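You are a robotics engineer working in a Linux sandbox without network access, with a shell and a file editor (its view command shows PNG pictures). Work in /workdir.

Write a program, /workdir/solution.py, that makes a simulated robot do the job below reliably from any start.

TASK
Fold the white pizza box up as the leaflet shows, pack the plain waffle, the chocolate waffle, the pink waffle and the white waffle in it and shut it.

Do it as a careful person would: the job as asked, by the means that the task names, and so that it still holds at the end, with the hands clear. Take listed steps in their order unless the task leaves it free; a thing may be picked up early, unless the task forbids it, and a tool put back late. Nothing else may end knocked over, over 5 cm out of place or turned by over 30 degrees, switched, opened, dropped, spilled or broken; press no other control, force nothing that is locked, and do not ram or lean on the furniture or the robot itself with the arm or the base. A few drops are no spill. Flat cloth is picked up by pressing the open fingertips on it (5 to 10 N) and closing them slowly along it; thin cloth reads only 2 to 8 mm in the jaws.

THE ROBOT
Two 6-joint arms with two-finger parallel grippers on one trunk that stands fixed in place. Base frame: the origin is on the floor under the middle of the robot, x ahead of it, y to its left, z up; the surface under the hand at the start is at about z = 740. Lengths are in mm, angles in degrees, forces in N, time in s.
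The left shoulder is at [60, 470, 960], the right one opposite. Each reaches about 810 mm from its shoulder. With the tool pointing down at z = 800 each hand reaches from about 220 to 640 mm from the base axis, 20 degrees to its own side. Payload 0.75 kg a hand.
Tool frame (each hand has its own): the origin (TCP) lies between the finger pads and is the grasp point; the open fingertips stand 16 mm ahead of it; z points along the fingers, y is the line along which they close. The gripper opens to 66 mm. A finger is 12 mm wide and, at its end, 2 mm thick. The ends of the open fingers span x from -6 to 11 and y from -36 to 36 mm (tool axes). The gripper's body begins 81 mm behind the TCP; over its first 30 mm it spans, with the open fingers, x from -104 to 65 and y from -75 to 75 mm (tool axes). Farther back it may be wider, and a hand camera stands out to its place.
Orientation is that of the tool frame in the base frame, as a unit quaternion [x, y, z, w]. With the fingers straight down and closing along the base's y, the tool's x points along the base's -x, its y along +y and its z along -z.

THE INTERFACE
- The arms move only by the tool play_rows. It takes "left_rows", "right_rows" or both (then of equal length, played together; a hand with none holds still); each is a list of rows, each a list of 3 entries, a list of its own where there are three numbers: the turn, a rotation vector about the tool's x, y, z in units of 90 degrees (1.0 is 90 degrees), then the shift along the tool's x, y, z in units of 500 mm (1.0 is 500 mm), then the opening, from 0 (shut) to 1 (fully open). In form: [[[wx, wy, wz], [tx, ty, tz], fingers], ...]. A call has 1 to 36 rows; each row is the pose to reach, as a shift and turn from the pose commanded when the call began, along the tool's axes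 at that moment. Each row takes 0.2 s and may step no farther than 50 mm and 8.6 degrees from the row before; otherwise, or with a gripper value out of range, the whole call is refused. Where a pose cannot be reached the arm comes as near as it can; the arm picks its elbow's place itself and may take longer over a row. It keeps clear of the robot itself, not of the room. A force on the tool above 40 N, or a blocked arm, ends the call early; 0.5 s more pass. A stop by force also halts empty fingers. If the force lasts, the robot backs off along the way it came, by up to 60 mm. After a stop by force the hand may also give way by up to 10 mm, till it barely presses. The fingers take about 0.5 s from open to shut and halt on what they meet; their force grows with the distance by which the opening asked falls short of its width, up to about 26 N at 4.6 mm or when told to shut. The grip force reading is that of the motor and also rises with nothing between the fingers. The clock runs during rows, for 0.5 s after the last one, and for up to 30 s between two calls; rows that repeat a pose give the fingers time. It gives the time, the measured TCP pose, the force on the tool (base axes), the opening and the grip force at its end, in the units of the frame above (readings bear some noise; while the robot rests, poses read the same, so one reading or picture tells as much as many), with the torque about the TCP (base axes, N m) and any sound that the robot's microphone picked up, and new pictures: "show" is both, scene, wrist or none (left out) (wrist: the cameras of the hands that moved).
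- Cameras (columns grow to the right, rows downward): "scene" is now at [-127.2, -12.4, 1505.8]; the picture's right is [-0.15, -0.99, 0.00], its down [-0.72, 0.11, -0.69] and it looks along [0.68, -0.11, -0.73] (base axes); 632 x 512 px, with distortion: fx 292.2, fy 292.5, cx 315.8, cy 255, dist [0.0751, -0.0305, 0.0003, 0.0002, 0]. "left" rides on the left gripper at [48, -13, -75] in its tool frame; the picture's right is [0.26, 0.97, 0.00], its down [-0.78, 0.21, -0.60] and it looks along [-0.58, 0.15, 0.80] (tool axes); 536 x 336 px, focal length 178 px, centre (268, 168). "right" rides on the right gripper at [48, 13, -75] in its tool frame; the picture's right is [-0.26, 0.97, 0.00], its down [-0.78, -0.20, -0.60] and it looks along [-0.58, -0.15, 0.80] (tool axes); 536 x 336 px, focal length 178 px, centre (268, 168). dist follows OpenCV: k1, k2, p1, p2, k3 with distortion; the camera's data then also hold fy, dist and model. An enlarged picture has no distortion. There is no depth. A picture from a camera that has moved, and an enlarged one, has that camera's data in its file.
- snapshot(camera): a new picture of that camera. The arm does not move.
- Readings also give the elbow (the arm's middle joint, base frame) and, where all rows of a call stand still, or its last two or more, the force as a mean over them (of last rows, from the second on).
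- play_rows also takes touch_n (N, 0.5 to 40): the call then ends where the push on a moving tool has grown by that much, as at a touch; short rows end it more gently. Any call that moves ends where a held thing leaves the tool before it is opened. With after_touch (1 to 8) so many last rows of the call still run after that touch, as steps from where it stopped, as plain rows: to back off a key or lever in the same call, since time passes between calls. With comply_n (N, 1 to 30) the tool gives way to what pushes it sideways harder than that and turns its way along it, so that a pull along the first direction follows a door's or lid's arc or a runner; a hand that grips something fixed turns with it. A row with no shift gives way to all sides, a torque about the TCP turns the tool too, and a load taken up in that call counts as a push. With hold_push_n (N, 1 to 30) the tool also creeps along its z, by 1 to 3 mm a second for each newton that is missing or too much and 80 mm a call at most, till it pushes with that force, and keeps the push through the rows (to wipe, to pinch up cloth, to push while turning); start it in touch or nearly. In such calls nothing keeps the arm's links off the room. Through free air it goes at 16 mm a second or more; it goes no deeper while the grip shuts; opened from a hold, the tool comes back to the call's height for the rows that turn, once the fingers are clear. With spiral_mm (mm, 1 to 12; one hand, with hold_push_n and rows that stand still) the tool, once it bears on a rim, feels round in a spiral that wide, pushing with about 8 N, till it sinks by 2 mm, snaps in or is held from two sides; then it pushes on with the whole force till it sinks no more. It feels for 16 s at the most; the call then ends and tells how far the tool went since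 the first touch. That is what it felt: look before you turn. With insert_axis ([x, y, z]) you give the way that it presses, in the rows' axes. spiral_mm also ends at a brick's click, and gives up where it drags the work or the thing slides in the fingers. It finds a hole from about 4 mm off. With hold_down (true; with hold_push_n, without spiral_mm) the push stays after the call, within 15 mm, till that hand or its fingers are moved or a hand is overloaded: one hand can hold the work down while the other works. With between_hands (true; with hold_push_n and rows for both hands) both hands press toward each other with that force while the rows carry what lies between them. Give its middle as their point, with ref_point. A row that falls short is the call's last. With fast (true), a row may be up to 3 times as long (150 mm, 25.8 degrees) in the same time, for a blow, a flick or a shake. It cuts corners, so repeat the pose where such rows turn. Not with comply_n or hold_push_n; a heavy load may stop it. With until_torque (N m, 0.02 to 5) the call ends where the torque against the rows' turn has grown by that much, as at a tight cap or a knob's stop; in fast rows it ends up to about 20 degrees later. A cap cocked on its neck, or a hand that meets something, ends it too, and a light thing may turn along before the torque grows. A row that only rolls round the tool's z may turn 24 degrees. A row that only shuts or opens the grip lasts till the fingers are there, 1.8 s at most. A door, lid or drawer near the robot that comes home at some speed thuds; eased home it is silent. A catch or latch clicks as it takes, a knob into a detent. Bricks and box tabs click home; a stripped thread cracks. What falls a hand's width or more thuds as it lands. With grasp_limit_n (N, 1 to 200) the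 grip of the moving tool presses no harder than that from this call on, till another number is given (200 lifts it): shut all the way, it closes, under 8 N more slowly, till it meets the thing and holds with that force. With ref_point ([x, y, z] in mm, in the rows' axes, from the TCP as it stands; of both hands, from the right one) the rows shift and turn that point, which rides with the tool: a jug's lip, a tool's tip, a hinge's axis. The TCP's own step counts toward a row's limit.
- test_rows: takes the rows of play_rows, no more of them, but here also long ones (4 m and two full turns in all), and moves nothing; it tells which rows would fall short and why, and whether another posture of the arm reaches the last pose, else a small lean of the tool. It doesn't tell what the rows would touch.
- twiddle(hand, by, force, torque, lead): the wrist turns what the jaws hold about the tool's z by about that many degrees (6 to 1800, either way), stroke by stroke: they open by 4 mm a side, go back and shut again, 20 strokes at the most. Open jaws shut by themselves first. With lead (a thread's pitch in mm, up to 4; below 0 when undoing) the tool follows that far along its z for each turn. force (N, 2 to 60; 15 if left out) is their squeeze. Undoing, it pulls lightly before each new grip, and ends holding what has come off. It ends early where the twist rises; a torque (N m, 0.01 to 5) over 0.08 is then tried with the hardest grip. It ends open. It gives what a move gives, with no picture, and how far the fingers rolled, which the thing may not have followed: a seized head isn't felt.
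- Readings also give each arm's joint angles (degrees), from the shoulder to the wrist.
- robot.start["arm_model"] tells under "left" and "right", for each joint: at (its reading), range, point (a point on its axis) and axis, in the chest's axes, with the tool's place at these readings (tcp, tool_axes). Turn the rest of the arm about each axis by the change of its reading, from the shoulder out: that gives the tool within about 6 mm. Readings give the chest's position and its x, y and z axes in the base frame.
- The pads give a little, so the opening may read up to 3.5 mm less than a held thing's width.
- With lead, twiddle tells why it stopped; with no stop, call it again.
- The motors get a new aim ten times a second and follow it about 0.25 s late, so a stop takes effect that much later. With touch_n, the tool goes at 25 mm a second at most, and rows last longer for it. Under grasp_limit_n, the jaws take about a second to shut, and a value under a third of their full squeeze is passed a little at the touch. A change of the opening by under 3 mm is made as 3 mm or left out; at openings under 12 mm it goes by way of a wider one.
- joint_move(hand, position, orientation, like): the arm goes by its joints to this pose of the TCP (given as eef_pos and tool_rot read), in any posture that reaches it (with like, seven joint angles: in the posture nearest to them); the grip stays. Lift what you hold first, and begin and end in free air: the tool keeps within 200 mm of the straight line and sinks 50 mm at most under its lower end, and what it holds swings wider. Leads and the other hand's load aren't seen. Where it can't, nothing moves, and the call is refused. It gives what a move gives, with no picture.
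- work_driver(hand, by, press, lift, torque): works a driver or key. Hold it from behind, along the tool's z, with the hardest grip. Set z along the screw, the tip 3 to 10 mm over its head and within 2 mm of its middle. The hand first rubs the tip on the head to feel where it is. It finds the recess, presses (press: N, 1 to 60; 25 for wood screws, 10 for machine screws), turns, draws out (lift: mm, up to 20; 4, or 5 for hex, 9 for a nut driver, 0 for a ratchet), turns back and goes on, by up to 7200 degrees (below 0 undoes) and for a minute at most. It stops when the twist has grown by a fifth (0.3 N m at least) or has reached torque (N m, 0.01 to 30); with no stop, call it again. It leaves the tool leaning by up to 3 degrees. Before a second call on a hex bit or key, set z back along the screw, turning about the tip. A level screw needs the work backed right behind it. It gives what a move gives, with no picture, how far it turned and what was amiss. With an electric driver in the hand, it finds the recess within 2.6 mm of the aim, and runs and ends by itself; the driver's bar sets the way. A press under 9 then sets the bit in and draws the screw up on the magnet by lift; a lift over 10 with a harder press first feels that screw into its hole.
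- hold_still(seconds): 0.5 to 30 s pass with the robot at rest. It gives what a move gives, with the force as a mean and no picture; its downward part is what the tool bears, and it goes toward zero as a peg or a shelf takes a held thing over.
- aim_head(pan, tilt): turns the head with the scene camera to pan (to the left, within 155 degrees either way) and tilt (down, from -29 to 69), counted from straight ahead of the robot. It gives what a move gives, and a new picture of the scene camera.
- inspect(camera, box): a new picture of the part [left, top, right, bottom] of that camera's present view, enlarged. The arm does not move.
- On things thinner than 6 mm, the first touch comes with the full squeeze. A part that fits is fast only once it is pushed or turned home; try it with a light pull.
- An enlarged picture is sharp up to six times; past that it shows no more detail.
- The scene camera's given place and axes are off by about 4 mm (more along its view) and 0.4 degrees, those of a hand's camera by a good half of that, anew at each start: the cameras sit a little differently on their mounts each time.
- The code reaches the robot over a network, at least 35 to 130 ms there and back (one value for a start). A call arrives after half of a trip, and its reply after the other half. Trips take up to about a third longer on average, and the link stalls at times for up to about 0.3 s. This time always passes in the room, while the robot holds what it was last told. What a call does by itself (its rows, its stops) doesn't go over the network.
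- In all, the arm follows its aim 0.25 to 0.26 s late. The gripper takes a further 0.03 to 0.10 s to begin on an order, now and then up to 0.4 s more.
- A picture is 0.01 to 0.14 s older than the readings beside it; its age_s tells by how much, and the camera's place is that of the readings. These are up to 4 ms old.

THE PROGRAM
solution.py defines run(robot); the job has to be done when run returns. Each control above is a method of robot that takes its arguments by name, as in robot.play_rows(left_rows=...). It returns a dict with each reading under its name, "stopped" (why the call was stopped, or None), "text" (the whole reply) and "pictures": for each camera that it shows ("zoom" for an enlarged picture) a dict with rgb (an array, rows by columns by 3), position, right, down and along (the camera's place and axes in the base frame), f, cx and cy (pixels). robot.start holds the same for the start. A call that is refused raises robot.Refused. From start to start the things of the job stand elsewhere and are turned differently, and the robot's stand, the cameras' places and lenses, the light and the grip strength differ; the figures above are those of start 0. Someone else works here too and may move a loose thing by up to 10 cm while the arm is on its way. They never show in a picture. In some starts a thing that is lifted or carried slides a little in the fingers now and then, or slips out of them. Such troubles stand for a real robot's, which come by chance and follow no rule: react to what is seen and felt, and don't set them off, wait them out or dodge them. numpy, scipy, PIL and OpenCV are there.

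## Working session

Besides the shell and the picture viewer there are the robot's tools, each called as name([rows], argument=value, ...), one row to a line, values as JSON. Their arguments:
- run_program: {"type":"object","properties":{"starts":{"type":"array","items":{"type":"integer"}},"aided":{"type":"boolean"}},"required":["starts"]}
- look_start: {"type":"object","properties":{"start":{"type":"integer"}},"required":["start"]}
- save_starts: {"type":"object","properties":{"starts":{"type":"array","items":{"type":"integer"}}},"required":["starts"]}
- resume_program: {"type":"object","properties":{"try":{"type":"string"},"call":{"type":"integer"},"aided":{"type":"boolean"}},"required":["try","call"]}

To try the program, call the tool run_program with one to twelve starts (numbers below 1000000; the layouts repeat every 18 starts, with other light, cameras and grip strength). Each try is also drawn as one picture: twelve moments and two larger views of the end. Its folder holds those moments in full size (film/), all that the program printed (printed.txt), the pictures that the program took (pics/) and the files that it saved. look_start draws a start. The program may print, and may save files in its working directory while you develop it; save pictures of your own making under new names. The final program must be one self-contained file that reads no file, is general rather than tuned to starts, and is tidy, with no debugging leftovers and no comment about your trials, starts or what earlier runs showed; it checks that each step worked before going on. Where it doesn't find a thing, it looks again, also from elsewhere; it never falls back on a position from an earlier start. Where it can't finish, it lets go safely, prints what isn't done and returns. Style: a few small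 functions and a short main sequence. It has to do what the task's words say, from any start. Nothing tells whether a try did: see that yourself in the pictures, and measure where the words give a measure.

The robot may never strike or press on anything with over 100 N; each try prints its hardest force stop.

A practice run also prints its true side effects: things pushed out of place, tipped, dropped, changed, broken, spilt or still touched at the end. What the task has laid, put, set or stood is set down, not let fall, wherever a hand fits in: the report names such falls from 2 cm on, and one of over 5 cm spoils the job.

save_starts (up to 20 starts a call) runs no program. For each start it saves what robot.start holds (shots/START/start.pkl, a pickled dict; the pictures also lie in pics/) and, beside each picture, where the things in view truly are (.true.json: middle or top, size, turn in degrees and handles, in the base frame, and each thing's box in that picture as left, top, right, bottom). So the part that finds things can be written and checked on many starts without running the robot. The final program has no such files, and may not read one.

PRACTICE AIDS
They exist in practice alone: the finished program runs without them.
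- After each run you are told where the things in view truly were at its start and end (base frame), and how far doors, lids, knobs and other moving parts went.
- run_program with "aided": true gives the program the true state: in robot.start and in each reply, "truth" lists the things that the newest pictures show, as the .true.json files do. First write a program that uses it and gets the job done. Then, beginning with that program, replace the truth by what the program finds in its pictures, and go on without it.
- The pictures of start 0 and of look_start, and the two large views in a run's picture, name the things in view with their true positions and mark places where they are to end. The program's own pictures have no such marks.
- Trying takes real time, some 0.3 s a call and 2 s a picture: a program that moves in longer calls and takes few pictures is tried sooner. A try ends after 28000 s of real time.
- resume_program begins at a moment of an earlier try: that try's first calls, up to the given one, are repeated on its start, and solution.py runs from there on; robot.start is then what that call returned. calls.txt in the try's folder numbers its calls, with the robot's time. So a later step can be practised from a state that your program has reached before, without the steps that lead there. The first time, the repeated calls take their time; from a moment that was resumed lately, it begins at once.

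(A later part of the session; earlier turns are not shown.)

resume_program(try="020_start16", call=77, aided=true)

```text
start 16: the program ran to its end; ended at 239 s after 36 calls; force stops 1, the hardest at 40 N; side effects: waffle box is still touched; picture: runs/021_start16/film.png
truly, at the start (base frame, mm): white pizza box middle [408.0, 100.0, 741.0], turned 178.0 degrees; plain waffle middle [346.0, -306.0, 760.0], turned -92.0 degrees; white pizza box inside top [408.0, 98.0, 743.0], turned 178.0 degrees; chocolate waffle middle [430.0, -314.0, 760.0], turned -99.0 degrees; pink waffle middle [513.0, -322.0, 760.0], turned -93.0 degrees; white waffle middle [597.0, -330.0, 760.0], turned -97.0 degrees; power valve middle [350.0, -453.0, 792.0], turned -90.0 degrees; power valve middle [415.0, -453.0, 792.0], turned -90.0 degrees; power valve middle [480.0, -453.0, 792.0], turned -90.0 degrees; waffle board middle [472.0, -318.0, 745.0], turned -95.0 degrees; rectifier valve middle [415.0, -518.0, 792.0], turned -90.0 degrees; small valve middle [260.0, -445.0, 778.0], turned -90.0 degrees; white pizza box back wall middle [404.0, -4.0, 741.0], turned to -0.0 degrees (shut 90.0, open 0.0); white pizza box right back ear middle [273.0, 2.0, 741.0], turned to 0.0 degrees (shut 90.0, open 0.0); white pizza box right side middle [277.0, 105.0, 741.0], turned to 0.0 degrees (shut 90.0, open 0.0); small valve middle [350.0, -518.0, 778.0], turned -90.0 degrees
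truly, at the end (base frame, mm): white pizza box middle [463.0, 88.0, 741.0], turned 169.0 degrees; plain waffle middle [346.0, -306.0, 760.0], turned -92.0 degrees; white pizza box inside top [462.0, 87.0, 743.0], turned 169.0 degrees; chocolate waffle middle [430.0, -314.0, 760.0], turned -99.0 degrees; pink waffle middle [513.0, -322.0, 760.0], turned -93.0 degrees; white waffle middle [597.0, -330.0, 760.0], turned -97.0 degrees; white pizza box back wall middle [443.0, -14.0, 741.0], turned to -0.0 degrees (shut 90.0, open 0.0); white pizza box right side middle [354.0, 109.0, 766.0], turned to 81.2 degrees (shut 90.0, open 0.0); white pizza box right front ear middle [369.0, 213.0, 765.0], turned to -10.2 degrees (shut 90.0, open 0.0); white pizza box right back ear middle [329.0, 9.0, 765.0], turned to -11.2 degrees (shut 90.0, open 0.0); white pizza box lid middle [424.0, -111.0, 741.0], turned to 0.0 degrees (shut 90.0, open 0.0); white pizza box front wall middle [482.0, 191.0, 742.0], turned to 0.0 degrees (shut 90.0, open 0.0); white pizza box left side middle [592.0, 63.0, 742.0], turned to 0.1 degrees (shut 90.0, open 0.0); white pizza box left back ear middle [572.0, -38.0, 742.0], turned to 0.1 degrees (shut 90.0, open 0.0); white pizza box right lid wing middle [304.0, -91.0, 742.0], turned to 0.0 degrees (shut 90.0, open 0.0); white pizza box wall top middle [488.0, 219.0, 742.0], turned to -0.0 degrees (shut 90.0, open 0.0)
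truly, parts that move: white pizza box back wall turns from 90 (shut) to 0 (open) degrees: -0 at the start, -0 to -0 on the way, -0 at the end; white pizza box right back ear turns from 90 (shut) to 0 (open) degrees: 0 at the start, -29.1 to 0.2 on the way, -11.2 at the end; white pizza box right side turns from 90 (shut) to 0 (open) degrees: 0 at the start, 0 to 146.3 on the way, 81.2 at the end; white pizza box right front ear turns from 90 (shut) to 0 (open) degrees: -0 at the start, -29.2 to -0 on the way, -10.2 at the end; white pizza box front wall turns from 90 (shut) to 0 (open) degrees: -0 at the start, -0 to 0.1 on the way, 0 at the end; white pizza box wall top turns from 90 (shut) to 0 (open) degrees: -0 at the start, -0 to -0 on the way, -0 at the end; white pizza box inner wall turns from 90 (shut) to 0 (open) degrees: -0 at the start, -0 to -0 on the way, -0 at the end; white pizza box right lid wing turns from 90 (shut) to 0 (open) degrees: 0 at the start, 0 to 0.1 on the way, 0 at the end
 bw=0 RFe=0 Rs=105 RBe=0 fw=0 LBe=0 Ls=0 top=-0 lid=-0 iw=-0 Lw=0 [([418.0, 101.0, 741.0], 177.0, 0)]
   TRUTH released t None bw=0 RFe=0 Rs=57 LBe=0 Ls=0 RBe=0 lid=-0 fw=0 top=-0 iw=-0 Lw=0 [([418.0, 101.0, 741.0], 177.0, 0)]
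   at 105 #12 left err [ 5.8  1.7 -0.8] rot [-0.3 -0.3 -0.5] F [ 6.  -3.   1.6] w 0.0 q [ 42.  24. 117.  28.  35. 104.]
   TRUTH  t None bw=0 RFe=0 Rs=103 RBe=0 fw=0 LBe=0 Ls=0 top=-0 lid=-0 iw=-0 Lw=0 [([418.0, 101.0, 741.0], 177.0, 0)]
[-3.   0.6  2.3]
   TRUTH released t None bw=0 RFe=0 Rs=60 LBe=0 Ls=0 RBe=0 lid=-0 fw=0 top=-0 iw=-0 Lw=0 [([418.0, 101.0, 741.0], 177.0, 0)]
   at 135 #17 left err [3.7 1.8 0.4] rot [-0.3 -0.2 -0.6] F [ 5.9 -3.2  5.7] w 0.0 q [ 41.  27. 114.  28.  36. 102.]
   TRUTH  t None bw=0 RFe=0 Rs=132 fw=0 RBe=0 top=-0 LBe=0 Ls=0 iw=-0 lid=-0 Lw=0 [([418.0, 101.0, 741.0], 177.0, 0)]
   TRUTH released t None bw=0 RFe=0 Rs=70 LBe=0 RBe=0 Ls=0 lid=-0 fw=0 top=-0 iw=-0 Lw=0 [([418.0, 101.0, 741.0], 177.0, 0)]
   at 135 #21 left err [ 4.3  0.4 -0.2] rot [-0.2 -0.6 -0.4] F [ 5.6 -3.2  6.1] w 0.0 q [ 40.  27. 114.  29.  36. 102.]
   TRUTH  t None RFe=0 bw=0 Rs=132 fw=0 RBe=0 top=-0 LBe=0 Ls=0 iw=-0 lid=-0 Lw=0 [([418.0, 101.0, 741.0], 177.0, 0)]
   TRUTH released t None bw=0 RFe=0 Rs=72 LBe=0 RBe=0 Ls=0 lid=-0 fw=0 top=-0 iw=-0 Lw=0 [([418.0, 101.0, 741.0], 177.0, 0)]
   STOP 25 stopped in row 24 (left hand): the force on the tool passed its limit at 40 N (the readings are from after the stop); the commanded pose is now the measured one
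   at 170 #25 left err [0. 0. 0.] rot [0. 0. 0.] F [ 2.4 -2.5  6.8] w 0.0 q [ 40.  28. 112.  29.  36. 100.]
   TRUTH  t None RFe=-28 bw=0 Rs=146 fw=0 RBe=-28 top=-0 LBe=0 Ls=0 iw=-0 lid=-0 Lw=0 [([419.0, 100.0, 741.0], 177.0, 0)]
   TRUTH released t None bw=-0 RFe=-11 Rs=81 RBe=-11 LBe=0 Ls=0 lid=0 fw=0 top=-0 Rw=0 iw=-0 [([438.0, 95.0, 742.0], 173.0, 0)]
   at 170 #29 left err [-3.1  3.   6. ] rot [ 0.6  1.1 -0. ] F [ 3.5 -2.6  3. ] w 0.0 q [ 39.  30. 112.  30.  33.  99.]
   TRUTH  t None Rs=94 RFe=-11 bw=-0 RBe=-11 fw=0 top=-0 lid=0 LBe=0 Ls=0 iw=-0 Rw=0 [([461.0, 89.0, 742.0], 169.0, 0)]
[-1.   0.   2.4]
   TRUTH released t None bw=-0 Rs=81 RFe=-10 RBe=-11 lid=0 fw=0 Ls=0 LBe=0 Rw=0 top=-0 [([463.0, 88.0, 742.0], 169.0, 0)]
   TRUTH later t None bw=-0 Rs=81 RFe=-10 RBe=-11 lid=0 fw=0 Ls=0 LBe=0 Rw=0 top=-0 [([463.0, 88.0, 741.0], 169.0, 0)]
   TRUTH  t None bw=-0 Rs=81 RFe=-10 RBe=-11 lid=0 fw=0 Ls=0 LBe=0 Rw=0 top=-0 [([463.0, 88.0, 741.0], 169.0, 0)]
STATE state.pkl at call 113
```

```bash
cd /workdir; ls; wc -l dev/*.py; cat mk.sh
```

```text
__pycache__
calfit.py
dev
idfit.py
kfit.py
lib.py
mk.sh
mont.py
ov.py
pics
pnp.py
rect.py
runs
shots
solution.py
start0
  184 dev/arm.py
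   60 dev/base.py
   67 dev/blank.py
   87 dev/calib.py
   64 dev/cam.py
   59 dev/dbg.py
   15 dev/e1.py
   66 dev/e10.py
   32 dev/e11.py
   19 dev/e2.py
   22 dev/e3.py
   31 dev/e4.py
   40 dev/e5.py
   18 dev/e6.py
   19 dev/e7.py
   25 dev/e8.py
   45 dev/e9.py
   14 dev/exp.py
    3 dev/fit.py
   69 dev/geo.py
   22 dev/kin.py
  961 total
#!/bin/bash
cd /workdir; cat $(for f in "$@"; do echo dev/$f.py; done) > solution.py; python3 -m py_compile solution.py; date
```

```bash
cd /workdir; cat dev/geo.py dev/cam.py dev/blank.py
```

```text
"""Folds the pizza box as its leaflet shows, packs the four waffles and shuts the lid.

Lengths are in mm, angles in degrees. The box frame has its origin on the table under the middle of
the box's floor, x across the box and y from the front wall toward the lid.
"""
import copy

import cv2
import numpy as np
from scipy.ndimage import gaussian_filter, map_coordinates
from scipy.optimize import least_squares
from scipy.spatial.transform import Rotation

TABLE = 740.0
CARD = 3.0
X, Y, UP = np.eye(3)


class Trouble(Exception):
    """A step that could not be finished."""


# ---------------------------------------------------------------- geometry

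def vec(*values):
    return np.array(values, float)


def unit(v):
    return np.asarray(v, float) / np.linalg.norm(v, axis=-1, keepdims=True)


def spin(degrees):
    return Rotation.from_rotvec(degrees, degrees=True).as_matrix()


def spin_of(R):
    return Rotation.from_matrix(R).as_rotvec(degrees=True)


def turn(axis, degrees):
    (x, y, z), c, s = axis, np.cos(np.radians(degrees)), np.sin(np.radians(degrees))
    return c * np.eye(3) + s * np.array([[0, -z, y], [z, 0, -x], [-y, x, 0]]) + (1 - c) * np.outer(axis, axis)


def wrap(degrees):
    return (degrees + 180) % 360 - 180


def polar(degrees):
    return np.cos(np.radians(degrees)), np.sin(np.radians(degrees))


def bearing(v):
    return np.degrees(np.arctan2(v[1], v[0]))


def attitude(along, closing):
    """The tool orientation whose fingers point `along` and close as nearly as may be along `closing`."""
    z = unit(along)
    y = unit(closing - np.dot(closing, z) * z)
    return np.column_stack([np.cross(y, z), y, z])


def leaning(toward, lean, roll=0):
    """Fingers leaning from straight down toward a bearing, closing across it but for the roll."""
    return turn(UP, toward) @ turn(Y, 180 - lean) @ turn(UP, roll)


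# ---------------------------------------------------------------- cameras

class View:
    """A picture with its camera."""

    def __init__(self, picture):
        self.rgb = picture["rgb"]
        self.place = vec(*picture["position"])
        self.axes = np.column_stack([picture[k] for k in ("right", "down", "along")])
        self.focal = vec(picture["f"], picture.get("fy", picture["f"]))
        self.centre = vec(picture["cx"], picture["cy"])
        self.bend = (0, 0) if picture.get("dist") is None else picture["dist"][:2]
        self.size = vec(*self.rgb.shape[1::-1])
        self.light = gaussian_filter(np.log(self.rgb[..., 2] + 15.0), 0.7)

    def seen_from(self, place, axes):
        other = copy.copy(self)
        other.place, other.axes = place, axes
        return other

    def nudged(self, by):
        return self.seen_from(self.place + by[:3], spin(by[3:]) @ self.axes)

    def pixel(self, points):
        d = (points - self.place) @ self.axes
        xy = d[..., :2] / np.maximum(d[..., 2:], 1)
        r2 = (xy ** 2).sum(-1, keepdims=True)
        return xy * (1 + self.bend[0] * r2 + self.bend[1] * r2 ** 2) * self.focal + self.centre

    def shows(self, pixels, margin=3):
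        return ((pixels > margin) & (pixels < self.size - 1 - margin)).all(-1)

    def from_above(self, xs, ys, z):
        """The picture laid out on the level plane at height z, rows along xs and columns along ys."""
        grid = np.stack(np.broadcast_arrays(xs[:, None], ys[None], z), -1)
        return cv2.remap(self.rgb, self.pixel(grid).astype(np.float32), None, cv2.INTER_LINEAR)

    def normals(self, points, along, outward):
        """Where points of edges lie in the picture, and the way across each edge there."""
        at = self.pixel(points)
        tangent = unit(self.pixel(points + 0.5 * along) - at + 1e-9)
        across = tangent[:, ::-1] * [1, -1]
        side = np.sign(((self.pixel(points + 0.5 * outward) - at) * across).sum(1, keepdims=True))
        return at, across * side

    def edges(self, at, across, reach):
        """The nearby places where the picture falls from light to dark, and which of them were found."""
        steps = np.linspace(-reach, reach, 33)
        line = at[:, None] + across[:, None] * steps[:, None]
        drop = sample(self.light, line - 0.8 * across[:, None]) - sample(self.light, line + 0.8 * across[:, None])
        lit = np.exp(sample(self.light, line - 2 * across[:, None]))
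        best = (drop * lit ** 1.5).argmax(1)
        each = np.arange(len(at))
        return line[each, best], (drop[each, best] > 0.04) & (best > 0) & (best < 32) & self.shows(at)


def sample(image, pixels):
    return map_coordinates(image, [pixels[..., 1], pixels[..., 0]], order=1, mode="nearest")


def misses(view, points, found, across):
    return ((view.pixel(points) - found) * across).sum(1)


# ---------------------------------------------------------------- the flat blank

HALF_OUTLINE = [(42, -183.5), (44, -186.7), (74, -186.7), (76, -183.5), (101.5, -183.5), (104, -135.5), (104, -129),
                (108, -129), (110, -135.4), (145, -135.4), (155, -115.4), (155, -75.7), (157, -75.7), (157, 75.7),
                (155, 75.7), (155, 113), (145, 133), (110, 133), (102.4, 136), (110, 137), (120, 143), (132, 158),
                (144.5, 182), (144.5, 254), (102.4, 270), (102.4, 277.2), (97.5, 277.2), (86, 317.8)]
OUTLINE = np.array(HALF_OUTLINE + [(-x, y) for x, y in HALF_OUTLINE[::-1]])
SLOTS = [np.array([(a, -74.7), (a, -70), (b, -70), (b, -74.7)]) for a, b in ((41, 77), (-77, -41))]


def rim(polygon, step=5.0):
    """Points along a polygon's longer edges, with the directions along the edge and out of the polygon."""
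    points, along = [], []
    for a, b in zip(polygon, np.roll(polygon, -1, 0)):
        length = np.linalg.norm(b - a)
        for t in np.arange(2.5, length - 2.4, step) if length > 4.5 else ():
            points.append((*(a + (b - a) * t / length), CARD))
            along.append((*(b - a) / length, 0))
    return np.array(points), np.array(along), np.cross(along, UP)


BLANK_RIM = [np.concatenate(part) for part in zip(rim(OUTLINE), *(rim(slot, 3) for slot in SLOTS))]


def placed(pose, points):
    """Box-frame points in the base frame, for a pose (x, y, yaw) of the box."""
    return np.asarray(points, float) @ turn(UP, pose[2]).T + vec(pose[0], pose[1], TABLE)


def rim_at(pose, edge=BLANK_RIM):
    R = turn(UP, pose[2]).T
    return placed(pose, edge[0]), edge[1] @ R, edge[2] @ R


def rough_blank(view):
    """The best match of the blank's outline on the table, and how good it is."""
    cell = 3.0
    xs, ys = np.arange(-130, 1000, cell), np.arange(-560, 720, cell)
    blue = view.from_above(xs, ys, TABLE + CARD)[..., 2].astype(np.float32)
    middle = blue[(xs > 260) & (xs < 580)][:, (ys > -200) & (ys < 380)]
    card = np.percentile(middle, 85)
    paleness = np.clip((blue / card - 0.72) / 0.2, 0, 1).astype(np.float32)
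    best = (-1, None)
    for yaw in range(0, 360, 3):
        shape = np.zeros((240, 240), np.uint8)
        corners = OUTLINE @ turn(UP, yaw)[:2, :2].T / cell + 120
        cv2.fillPoly(shape, [np.round(corners[:, ::-1] * 16).astype(np.int32)], 1, shift=4)
        inside = (shape - cv2.erode(shape, np.ones((9, 9)))).astype(np.float32)
        outside = (cv2.dilate(shape, np.ones((9, 9))) - shape).astype(np.float32)
        score = cv2.matchTemplate(paleness, inside / inside.sum() - outside / outside.sum(), cv2.TM_CCORR)
        row, column = np.unravel_index(score.argmax(), score.shape)
        if score.max() > best[0]:
            best = (score.max(), vec(xs[row + 120], ys[column + 120], yaw))
    return best


def fit_rim(view, pose, edge=BLANK_RIM, reaches=(8, 4, 2, 2)):
    """The pose that lays an outline on the picture's edges, and the share of the outline that was met."""
    for reach in reaches:
        at, across = view.normals(*rim_at(pose, edge))
        found, ok = view.edges(at, across, reach)
        fit = least_squares(lambda p: misses(view, placed(p, edge[0][ok]), found[ok], across[ok]), pose,
                            loss="cauchy", f_scale=max(0.5, reach / 5))
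        pose = fit.x
    return pose, (np.abs(fit.fun) < 1.2).sum() / len(at)
```

```bash
cd /workdir; cat dev/arm.py dev/calib.py dev/dbg.py
```

```text
# ---------------------------------------------------------------- the arms

FLANGE = np.array([[0, 0, 1.0], [0, 1, 0], [-1, 0, 0]])
STIFFNESS = vec(2.0, 5.5, 4.0, 0.7, 2.7, 0.5)    # of the joints, N m per degree
OPEN = 66.0
FREE = np.zeros(3)


def fingertip(finger=0, width=0.0):
    """The middle of a finger's end in the tool frame; finger is -1 or 1, or 0 for both when shut."""
    return vec(2.5, finger * width / 2, 14.8)


def droop(R):
    """How far the lowest corner of a finger's end lies under that end's middle."""
    return 5 * abs(R[2, 0]) + 1.2 * abs(R[2, 1])


class Arm:
    """One arm. Its motors' joint angles give the true pose once `error` is known."""

    def __init__(self, name, start):
        self.name = name
        self.side = 1 if name == "right" else -1
        self.shoulder = vec(60, -470 * self.side, 960)
        self.error = np.zeros(18)    # joint offsets; shift and tilt of the shoulder; shift and turn of the camera
        self.read(start)
        self.told = self.motor_pose(self.q)
        self.aim = (*self.pose(), self.width, FREE)
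        camera, (p, R) = View(start["pictures"][name]), self.told
        self.mount = R.T @ (camera.place - p), R.T @ camera.axes

    def read(self, reply):
        get = lambda key: reply[f"{self.name}_{key}"]
        angles = np.delete(get("joint angles"), 2)
        q = self.motor_joints(vec(*get("eef_pos")), Rotation.from_quat(get("tool_rot")).as_matrix(), angles)
        self.q = angles if q is None else q
        self.force, self.width = vec(*get("ft_force")), get("gripper_width")

    def motor_pose(self, q):
        upper = turn(UP, self.side * q[0]) @ turn(Y, q[1])
        fore = upper @ turn(Y, q[2] - 90)
        R = fore @ turn(X, self.side * q[3]) @ turn(Y, q[4]) @ turn(X, self.side * q[5]) @ FLANGE
        return self.shoulder + upper @ vec(60, 0, 300) + 300 * fore[:, 0] + 200 * R[:, 2], R

    def motor_joints(self, p, R, like):
        wrist = p - 200 * R[:, 2] - self.shoulder
        span, upper, fore = np.linalg.norm(wrist), np.hypot(60, 300), 300
        if span > upper + fore - 1:
            return None
        rise = bearing((np.hypot(*wrist[:2]), wrist[2]))
        corner = lambda a, b: np.degrees(np.arccos((a * a + span * span - b * b) / (2 * a * span)))
        lift, pitch = bearing((60, 300)) - rise - corner(upper, fore), corner(fore, upper) - rise
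        M = (turn(UP, bearing(wrist)) @ turn(Y, pitch)).T @ R @ FLANGE.T
        bend = np.degrees(np.arccos(np.clip(M[0, 0], -1, 1)))
        twist, roll = self.side * bearing((-M[2, 0], M[1, 0])), self.side * bearing((M[0, 2], M[0, 1]))
        arm = self.side * bearing(wrist), lift, pitch + 90 - lift
        both = vec(*arm, twist, bend, roll), vec(*arm, wrap(twist + 180), -bend, wrap(roll + 180))
        return min(both, key=lambda q: np.abs(q - like)[3:5].sum())

    def pose(self, q=None, error=None):
        """The true pose of the tool at these motor angles."""
        e = self.error if error is None else error
        p, R = self.motor_pose((self.q if q is None else q) + e[:6])
        tilt = spin(e[9:12])
        return self.shoulder + e[6:9] + tilt @ (p - self.shoulder), tilt @ R

    def joints(self, p, R, like=vec(0, 0, 90, 0, 60, 0)):
        """The motor angles for a true pose, or None where the arm cannot take it."""
        back = spin(self.error[9:12]).T
        q = self.motor_joints(self.shoulder + back @ (p - self.shoulder - self.error[6:9]), back @ R, like)
        if q is None or q[1] > 68 or q[2] < 20 or q[4] > 122 or np.abs(q[[3, 5]]).max() > 168:
            return None
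        return q - self.error[:6]

    def camera(self, view, q=None, error=None):
        """A picture of the hand's camera, seen from where that camera truly is."""
        e = self.error if error is None else error
        p, R = self.pose(q, e)
        return view.seen_from(p + R @ (self.mount[0] + e[12:15]), R @ self.mount[1] @ spin(e[15:]))

    def yielding(self, q):
        """How far each joint sags under the arm's weight, and the play that its friction leaves."""
        fore = turn(Y, q[1] + q[2] - 90)
        hand = 1.025 * (fore @ turn(X, q[3]) @ turn(Y, q[4]))[0, 0]
        elbow = 4.25 * fore[0, 0] + hand
        shoulder = elbow + 7.0 * np.sin(np.radians(q[1] + 11.3))
        return (vec(0, 0.125 * shoulder + 0.042, 0.251 * elbow - 0.572, 0, 0.11 * hand, 0),
                vec(0.122, 0.261 + 0.066 * shoulder, 0.729 - 0.082 * elbow, 0.17, 0.19, 0.156))

    def bracing(self, q, push):
        """How far beyond these angles the joints have to be asked for the fingertips to give this push."""
        if not push.any():
            return 0
        tips = np.array([p + R @ fingertip() for p, R in map(self.motor_pose, q + np.eye(7, 6) * 0.1)])
        return (tips[:6] - tips[6]) @ push / 1000 / np.radians(0.1) / STIFFNESS

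    def rows(self, steps):
        """Rows that lead the tool through true poses, each asked beyond the joints' sag and play."""
        (p0, R0), q = self.told, self.q
        sag, play = self.yielding(q)
        asked = self.motor_joints(p0, R0, q)
        lead = np.clip((asked + sag - q) / play, -1, 1) if asked is not None else 0
        rows = []
        for p, R, width, push in steps:
            before, q = q, self.joints(p, R, q)
            if q is None:
                raise Trouble(f"the {self.name} arm cannot reach {p.round()}")
            sag, play = self.yielding(q)
            q = q + self.bracing(q, push)
            lead = np.clip(lead + (q - before) / 0.12, -1, 1)
            p1, R1 = self.motor_pose(q - sag + lead * play)
            rows.append([(spin_of(R0.T @ R1) / 90).tolist(), (R0.T @ (p1 - p0) / 500).tolist(), width / OPEN])
        return rows, (p1, R1)

    def steps(self, *waypoints, pace=25):
        """Waypoints (place, orientation, opening, push; None keeps it) cut into steps of `pace` mm at the most."""
        steps, last = [], self.aim
        for waypoint in waypoints:
            goal = [old if new is None else new for old, new in zip(last, (*waypoint, None, None, None, None))]
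            swing = spin_of(last[1].T @ goal[1])
            count = int(max(np.linalg.norm(goal[0] - last[0]) / pace, np.linalg.norm(swing) / min(5, pace),
                            np.linalg.norm(goal[3] - last[3]) / 8) + 0.999)
            for t in np.arange(1, max(count, 1) + 1) / max(count, 1):
                steps.append((last[0] + t * (goal[0] - last[0]), last[1] @ spin(t * swing),
                              float(last[2] + t * (goal[2] - last[2])), last[3] + t * (goal[3] - last[3])))
            last = goal
        return steps


class Rig:
    """The robot with its two arms and its head."""

    def __init__(self, robot):
        self.robot = robot
        self.arms = self.left, self.right = Arm("left", robot.start), Arm("right", robot.start)
        self.scene = View(robot.start["pictures"]["scene"])
        self.head_error = np.zeros(6)
        self.reply = robot.start

    def call(self, control, **arguments):
        self.reply = getattr(self.robot, control)(**arguments)
        for arm in self.arms if "left_eef_pos" in self.reply else ():
            arm.read(self.reply)
        return self.reply

    def jump(self, arm, p, R):
        """Goes through free air by the joints."""
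        q = arm.joints(p, R)
        if q is None:
            raise Trouble(f"the {arm.name} arm cannot reach {p.round()}")
        told = arm.motor_pose(q - arm.yielding(q)[0])
        self.call("joint_move", hand=arm.name, position=told[0].tolist(),
                  orientation=Rotation.from_matrix(told[1]).as_quat().tolist(), like=np.insert(q, 2, 0).tolist())
        arm.told, arm.aim = told, (p, R, arm.aim[2], FREE)

    def play(self, paths, **options):
        """Plays steps of one arm or both; gives why they were stopped, or None."""
        length = max(map(len, paths.values()))
        for first in range(0, length, 36):
            parts = {arm: (path + path[-1:] * length)[first:min(first + 36, length)] for arm, path in paths.items()}
            plans = {arm: arm.rows(part) for arm, part in parts.items()}
            stopped = self.call("play_rows", **{arm.name + "_rows": plan[0] for arm, plan in plans.items()},
                                **options)["stopped"]
            for arm, part in parts.items():
                arm.told = arm.motor_pose(arm.q) if stopped else plans[arm][1]
                arm.aim = (*arm.pose(), part[-1][2], FREE) if stopped else part[-1]
            if stopped:
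                return stopped

    def move(self, arm, *waypoints, pace=25, **options):
        return self.play({arm: arm.steps(*waypoints, pace=pace)}, **options)

    def glance(self, arm):
        return arm.camera(View(self.call("snapshot", camera=arm.name)["pictures"][arm.name]))

    def zoom(self, points, margin=8):
        """An enlarged scene picture that holds these points."""
        pixels = self.scene.pixel(np.asarray(points))
        box = np.r_[np.maximum(pixels.min(0) - margin, 0), np.minimum(pixels.max(0) + margin, self.scene.size)]
        view = View(self.call("inspect", camera="scene", box=[int(v) for v in box])["pictures"]["zoom"])
        return view.nudged(self.head_error)


# ---------------------------------------------------------------- measuring the robot against the blank

SIGHTS = [(-110, 120, 10, 0, 0), (110, 110, 25, 20, 45), (0, 150, 15, -30, -50),
          (-60, 100, 30, 35, -80), (70, 100, 25, -35, 80), (20, 130, 5, 0, 20)]
LIKELY_ERROR = np.r_[[3.0] * 6, [8.0] * 3, [0.4] * 3, [2.5] * 3, [0.3] * 3]


def park(rig, arm):
    rig.jump(arm, vec(290, -400 * arm.side, 1010), leaning(15 * arm.side, 10))


def fingers_in(view):
    """Where the dark fingers hide the picture of a hand's camera."""
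    dark = (cv2.GaussianBlur(view.rgb, (0, 0), 1).max(2) < 0.42 * np.percentile(view.rgb, 90)).astype(np.uint8)
    dark[:100] = 0
    return cv2.dilate(cv2.morphologyEx(dark, cv2.MORPH_OPEN, np.ones((7, 7))), np.ones((13, 13)))


def sighted_rim(view, pose, span):
    """The blank's edges as found by a camera that may be turned by `span` from its given axes."""
    edge, hidden = rim_at(pose), fingers_in(view)
    at, across = view.normals(*edge)
    near = view.shows(at, -20)
    rays = (edge[0][near] - view.place) @ view.axes
    grid = np.stack(np.meshgrid(*[np.arange(-span, span + 0.1)] * 3), -1).reshape(-1, 3)
    turned = rays @ spin(grid)
    at = turned[..., :2] / np.maximum(turned[..., 2:], 1) * view.focal + view.centre
    light = gaussian_filter(view.light, 1.3)
    drop = np.clip(sample(light, at - 2.5 * across[near]) - sample(light, at + 2.5 * across[near]), -0.3, 0.3)
    nudge = np.r_[0, 0, 0, view.axes @ grid[(drop * view.shows(at) * (sample(hidden, at) == 0)).sum(1).argmax()]]
    for reach in (7, 4, 2.5, 2):
        at, across = view.nudged(nudge).normals(*edge)
        found, ok = view.edges(at, across, reach)
        ok &= sample(hidden, at) == 0
        seen = edge[0][ok], found[ok], across[ok]
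        fit = least_squares(lambda n: np.r_[misses(view.nudged(n), *seen), n * ([0.03] * 3 + [0.1] * 3)], nudge,
                            loss="cauchy", f_scale=max(0.4, reach / 5))
        nudge = fit.x
    return seen, (np.abs(fit.fun) < 0.8).sum()


def fit_arm(arm, sights):
    """Sets the arm's error to what best explains its pictures; gives the share of edge points that agree."""
    def residuals(error):
        return np.concatenate([misses(arm.camera(view, q, error), *seen) for view, q, seen in sights]
                              + [0.5 * error / LIKELY_ERROR])
    for scale in (3, 0.5):
        fit = least_squares(residuals, arm.error, loss="cauchy", f_scale=scale, x_scale=LIKELY_ERROR)
        arm.error = fit.x
    return np.mean(np.abs(fit.fun) < 0.8)


def calibrate(rig, arm, pose):
    middle, sights = placed(pose, (0, 66, 0)), []
    for aside, height, lean, swing, roll in SIGHTS:
        p = vec(middle[0] - 70, middle[1] + aside - 40 * arm.side, TABLE + height)
        R = leaning(bearing(p - arm.shoulder) + swing, lean, roll)
        while arm.joints(p, R) is None or arm.joints(p, R)[2] < 50:
            p[:2] += 20 * unit(arm.shoulder - p)[:2]
        rig.jump(arm, p, R)
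        rig.call("hold_still", seconds=0.5)
        view = rig.glance(arm)
        seen, count = sighted_rim(view, pose, 7 if len(sights) < 2 else 3)
        if count > 60:
            sights.append((view, arm.q, seen))
            agreement = fit_arm(arm, sights)
            print('   sight', count, len(seen[0]), round(agreement, 2))
    park(rig, arm)
    return len(sights) >= 4 and agreement > 0.7


def survey(rig):
    """Finds the blank in the scene camera and corrects that camera by the blank's known size."""
    rig.scene = View(rig.call("aim_head", pan=0.0, tilt=55.0)["pictures"]["scene"])
    score, pose = rough_blank(rig.scene)
    pose, _ = fit_rim(rig.scene, pose, reaches=(3, 2))
    view = rig.zoom(rim_at(pose)[0])
    pose, share = fit_rim(view, pose)
    at, across = view.normals(*rim_at(pose))
    found, ok = view.edges(at, across, 3)
    fit = least_squares(lambda v: np.r_[misses(view.nudged(v[3:]), placed(v[:3], BLANK_RIM[0][ok]), found[ok], across[ok]),
                                        v[3:] * ([0.25] * 3 + [3] * 3)], np.r_[pose, np.zeros(6)], loss="cauchy", f_scale=0.5)
    rig.head_error = fit.x[3:]
    print('survey', score, share, pose, fit.x, np.median(np.abs(fit.fun)))
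    return fit.x[:3]


import pickle
np.set_printoptions(precision=1, suppress=True, linewidth=200)
LOG = []
_call = Rig.call
def _logged(self, control, **a):
    r = _call(self, control, **a)
    LOG.append((control, {m.name: (m.q, m.error.copy(), m.aim, m.told) for m in self.arms}, r))
    if r.get('stopped'): print('   STOP', len(LOG), r['stopped'])
    for line in r.get('text','').split('\n'):
        if any(w in line for w in ('sound', 'click', 'thud', 'reach', 'heard', 'microphone')): print('   TEXT', len(LOG), line[:200])
    return r
Rig.call = _logged
SHORT = {'right side': 'Rs', 'left side': 'Ls', 'right front ear': 'RFe', 'left front ear': 'LFe', 'right back ear': 'RBe', 'left back ear': 'LBe', 'front wall': 'fw', 'wall top': 'top', 'inner wall': 'iw', 'back wall': 'bw', 'lid': 'lid', 'right lid wing': 'Rw', 'left lid wing': 'Lw', 'lid flap': 'flap'}
def truth(rig, tag=''):
    T = {t['name'].replace('white pizza box', '').strip(): t for t in rig.reply.get('truth', []) if 'pizza' in t['name']}
    print('   TRUTH', tag, 't', rig.reply.get('t'), ' '.join(f"{SHORT.get(k, k)}={t['now']:.0f}" for k, t in T.items() if 'now' in t), [(t['centre'], t['yaw'], t['tilt']) for k, t in T.items() if k == ''])
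    return T
def show(arm, tag='', pose=None):
    p, R = arm.pose()
    B = np.eye(3) if pose is None else turn(UP, pose[2])
    print(f"   {tag} #{len(LOG)} {arm.name} err", B.T @ (p - arm.aim[0]), 'rot', B.T @ spin_of(R @ arm.aim[1].T), 'F', B.T @ arm.force, 'w', arm.width, 'q', arm.q.round())
def dump(rig, **extra):
    pickle.dump(LOG, open('log.pkl', 'wb'))
def save_state(rig, pose, name='state.pkl', **extra):
    print('STATE', name, 'at call', len(LOG) + getattr(rig, 'calls_before', 0))
    pickle.dump(dict(pose=pose, head=rig.head_error, scene=rig.scene.__dict__, arms=[(a.error, a.told, a.aim, a.mount) for a in rig.arms], calls=len(LOG) + getattr(rig, 'calls_before', 0), extra=extra), open(name, 'wb'))
def resume(robot, path):
    S = pickle.load(open('/workdir/runs/' + path, 'rb'))
    start = robot.start
    fake = pickle.load(open('/workdir/shots/16/start.pkl', 'rb'))
    class Fake: pass
    f = Fake(); f.start = fake
    rig = Rig(f); rig.robot = robot; rig.head_error = S['head']; rig.calls_before = S.get('calls', 42)
    if 'scene' in S: rig.scene.__dict__.update(S['scene'])
    else: rig.scene = View(pickle.load(open('/workdir/runs/' + path.replace('state', 'log'), 'rb'))[2][2]['pictures']['scene'])
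    for a, s in zip(rig.arms, S['arms']):
        a.error, a.told, a.aim, a.mount = s; a.aim = (*a.aim, FREE)[:4]
        if 'left_eef_pos' in start: a.read(start)
    if 'left_eef_pos' not in start: rig.call('hold_still', seconds=0.5)
    rig.extra = S.get('extra')
    return rig, S['pose']
def peek(rig, pose, tag='', at=(0, 0, 20), half=170):
    rig.zoom([placed(pose, np.add(at, (x, y, z))) for x in (-half, half) for y in (-half, half) for z in (0,)], 0)
    return truth(rig, tag)

def relook(rig, arm, pose):
    view = rig.glance(arm); hidden = fingers_in(view)
    for reach in (14, 7, 3):
        at, across = view.normals(*rim_at(pose)); found, ok = view.edges(at, across, reach)
        ok &= (sample(hidden, at) == 0) & (sample(hidden, found) == 0)
        fit = least_squares(lambda p: misses(view, placed(p, BLANK_RIM[0][ok]), found[ok], across[ok]), pose, loss="cauchy", f_scale=max(.5, reach / 5)); pose = fit.x
    print('   relook', pose, ok.sum(), np.median(np.abs(fit.fun)))
    return pose
def closeup(rig, arm, point, half=22):
    v = arm.camera(View(pickle.load(open('/workdir/shots/16/start.pkl', 'rb'))['pictures'][arm.name]))
    u, w = v.pixel(point); u = np.clip(u, half * 1.6, 535 - half * 1.6); w = np.clip(w, half, 335 - half)
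    rig.call('inspect', camera=arm.name, box=[int(u - half * 1.6), int(w - half), int(u + half * 1.6), int(w + half)])
```

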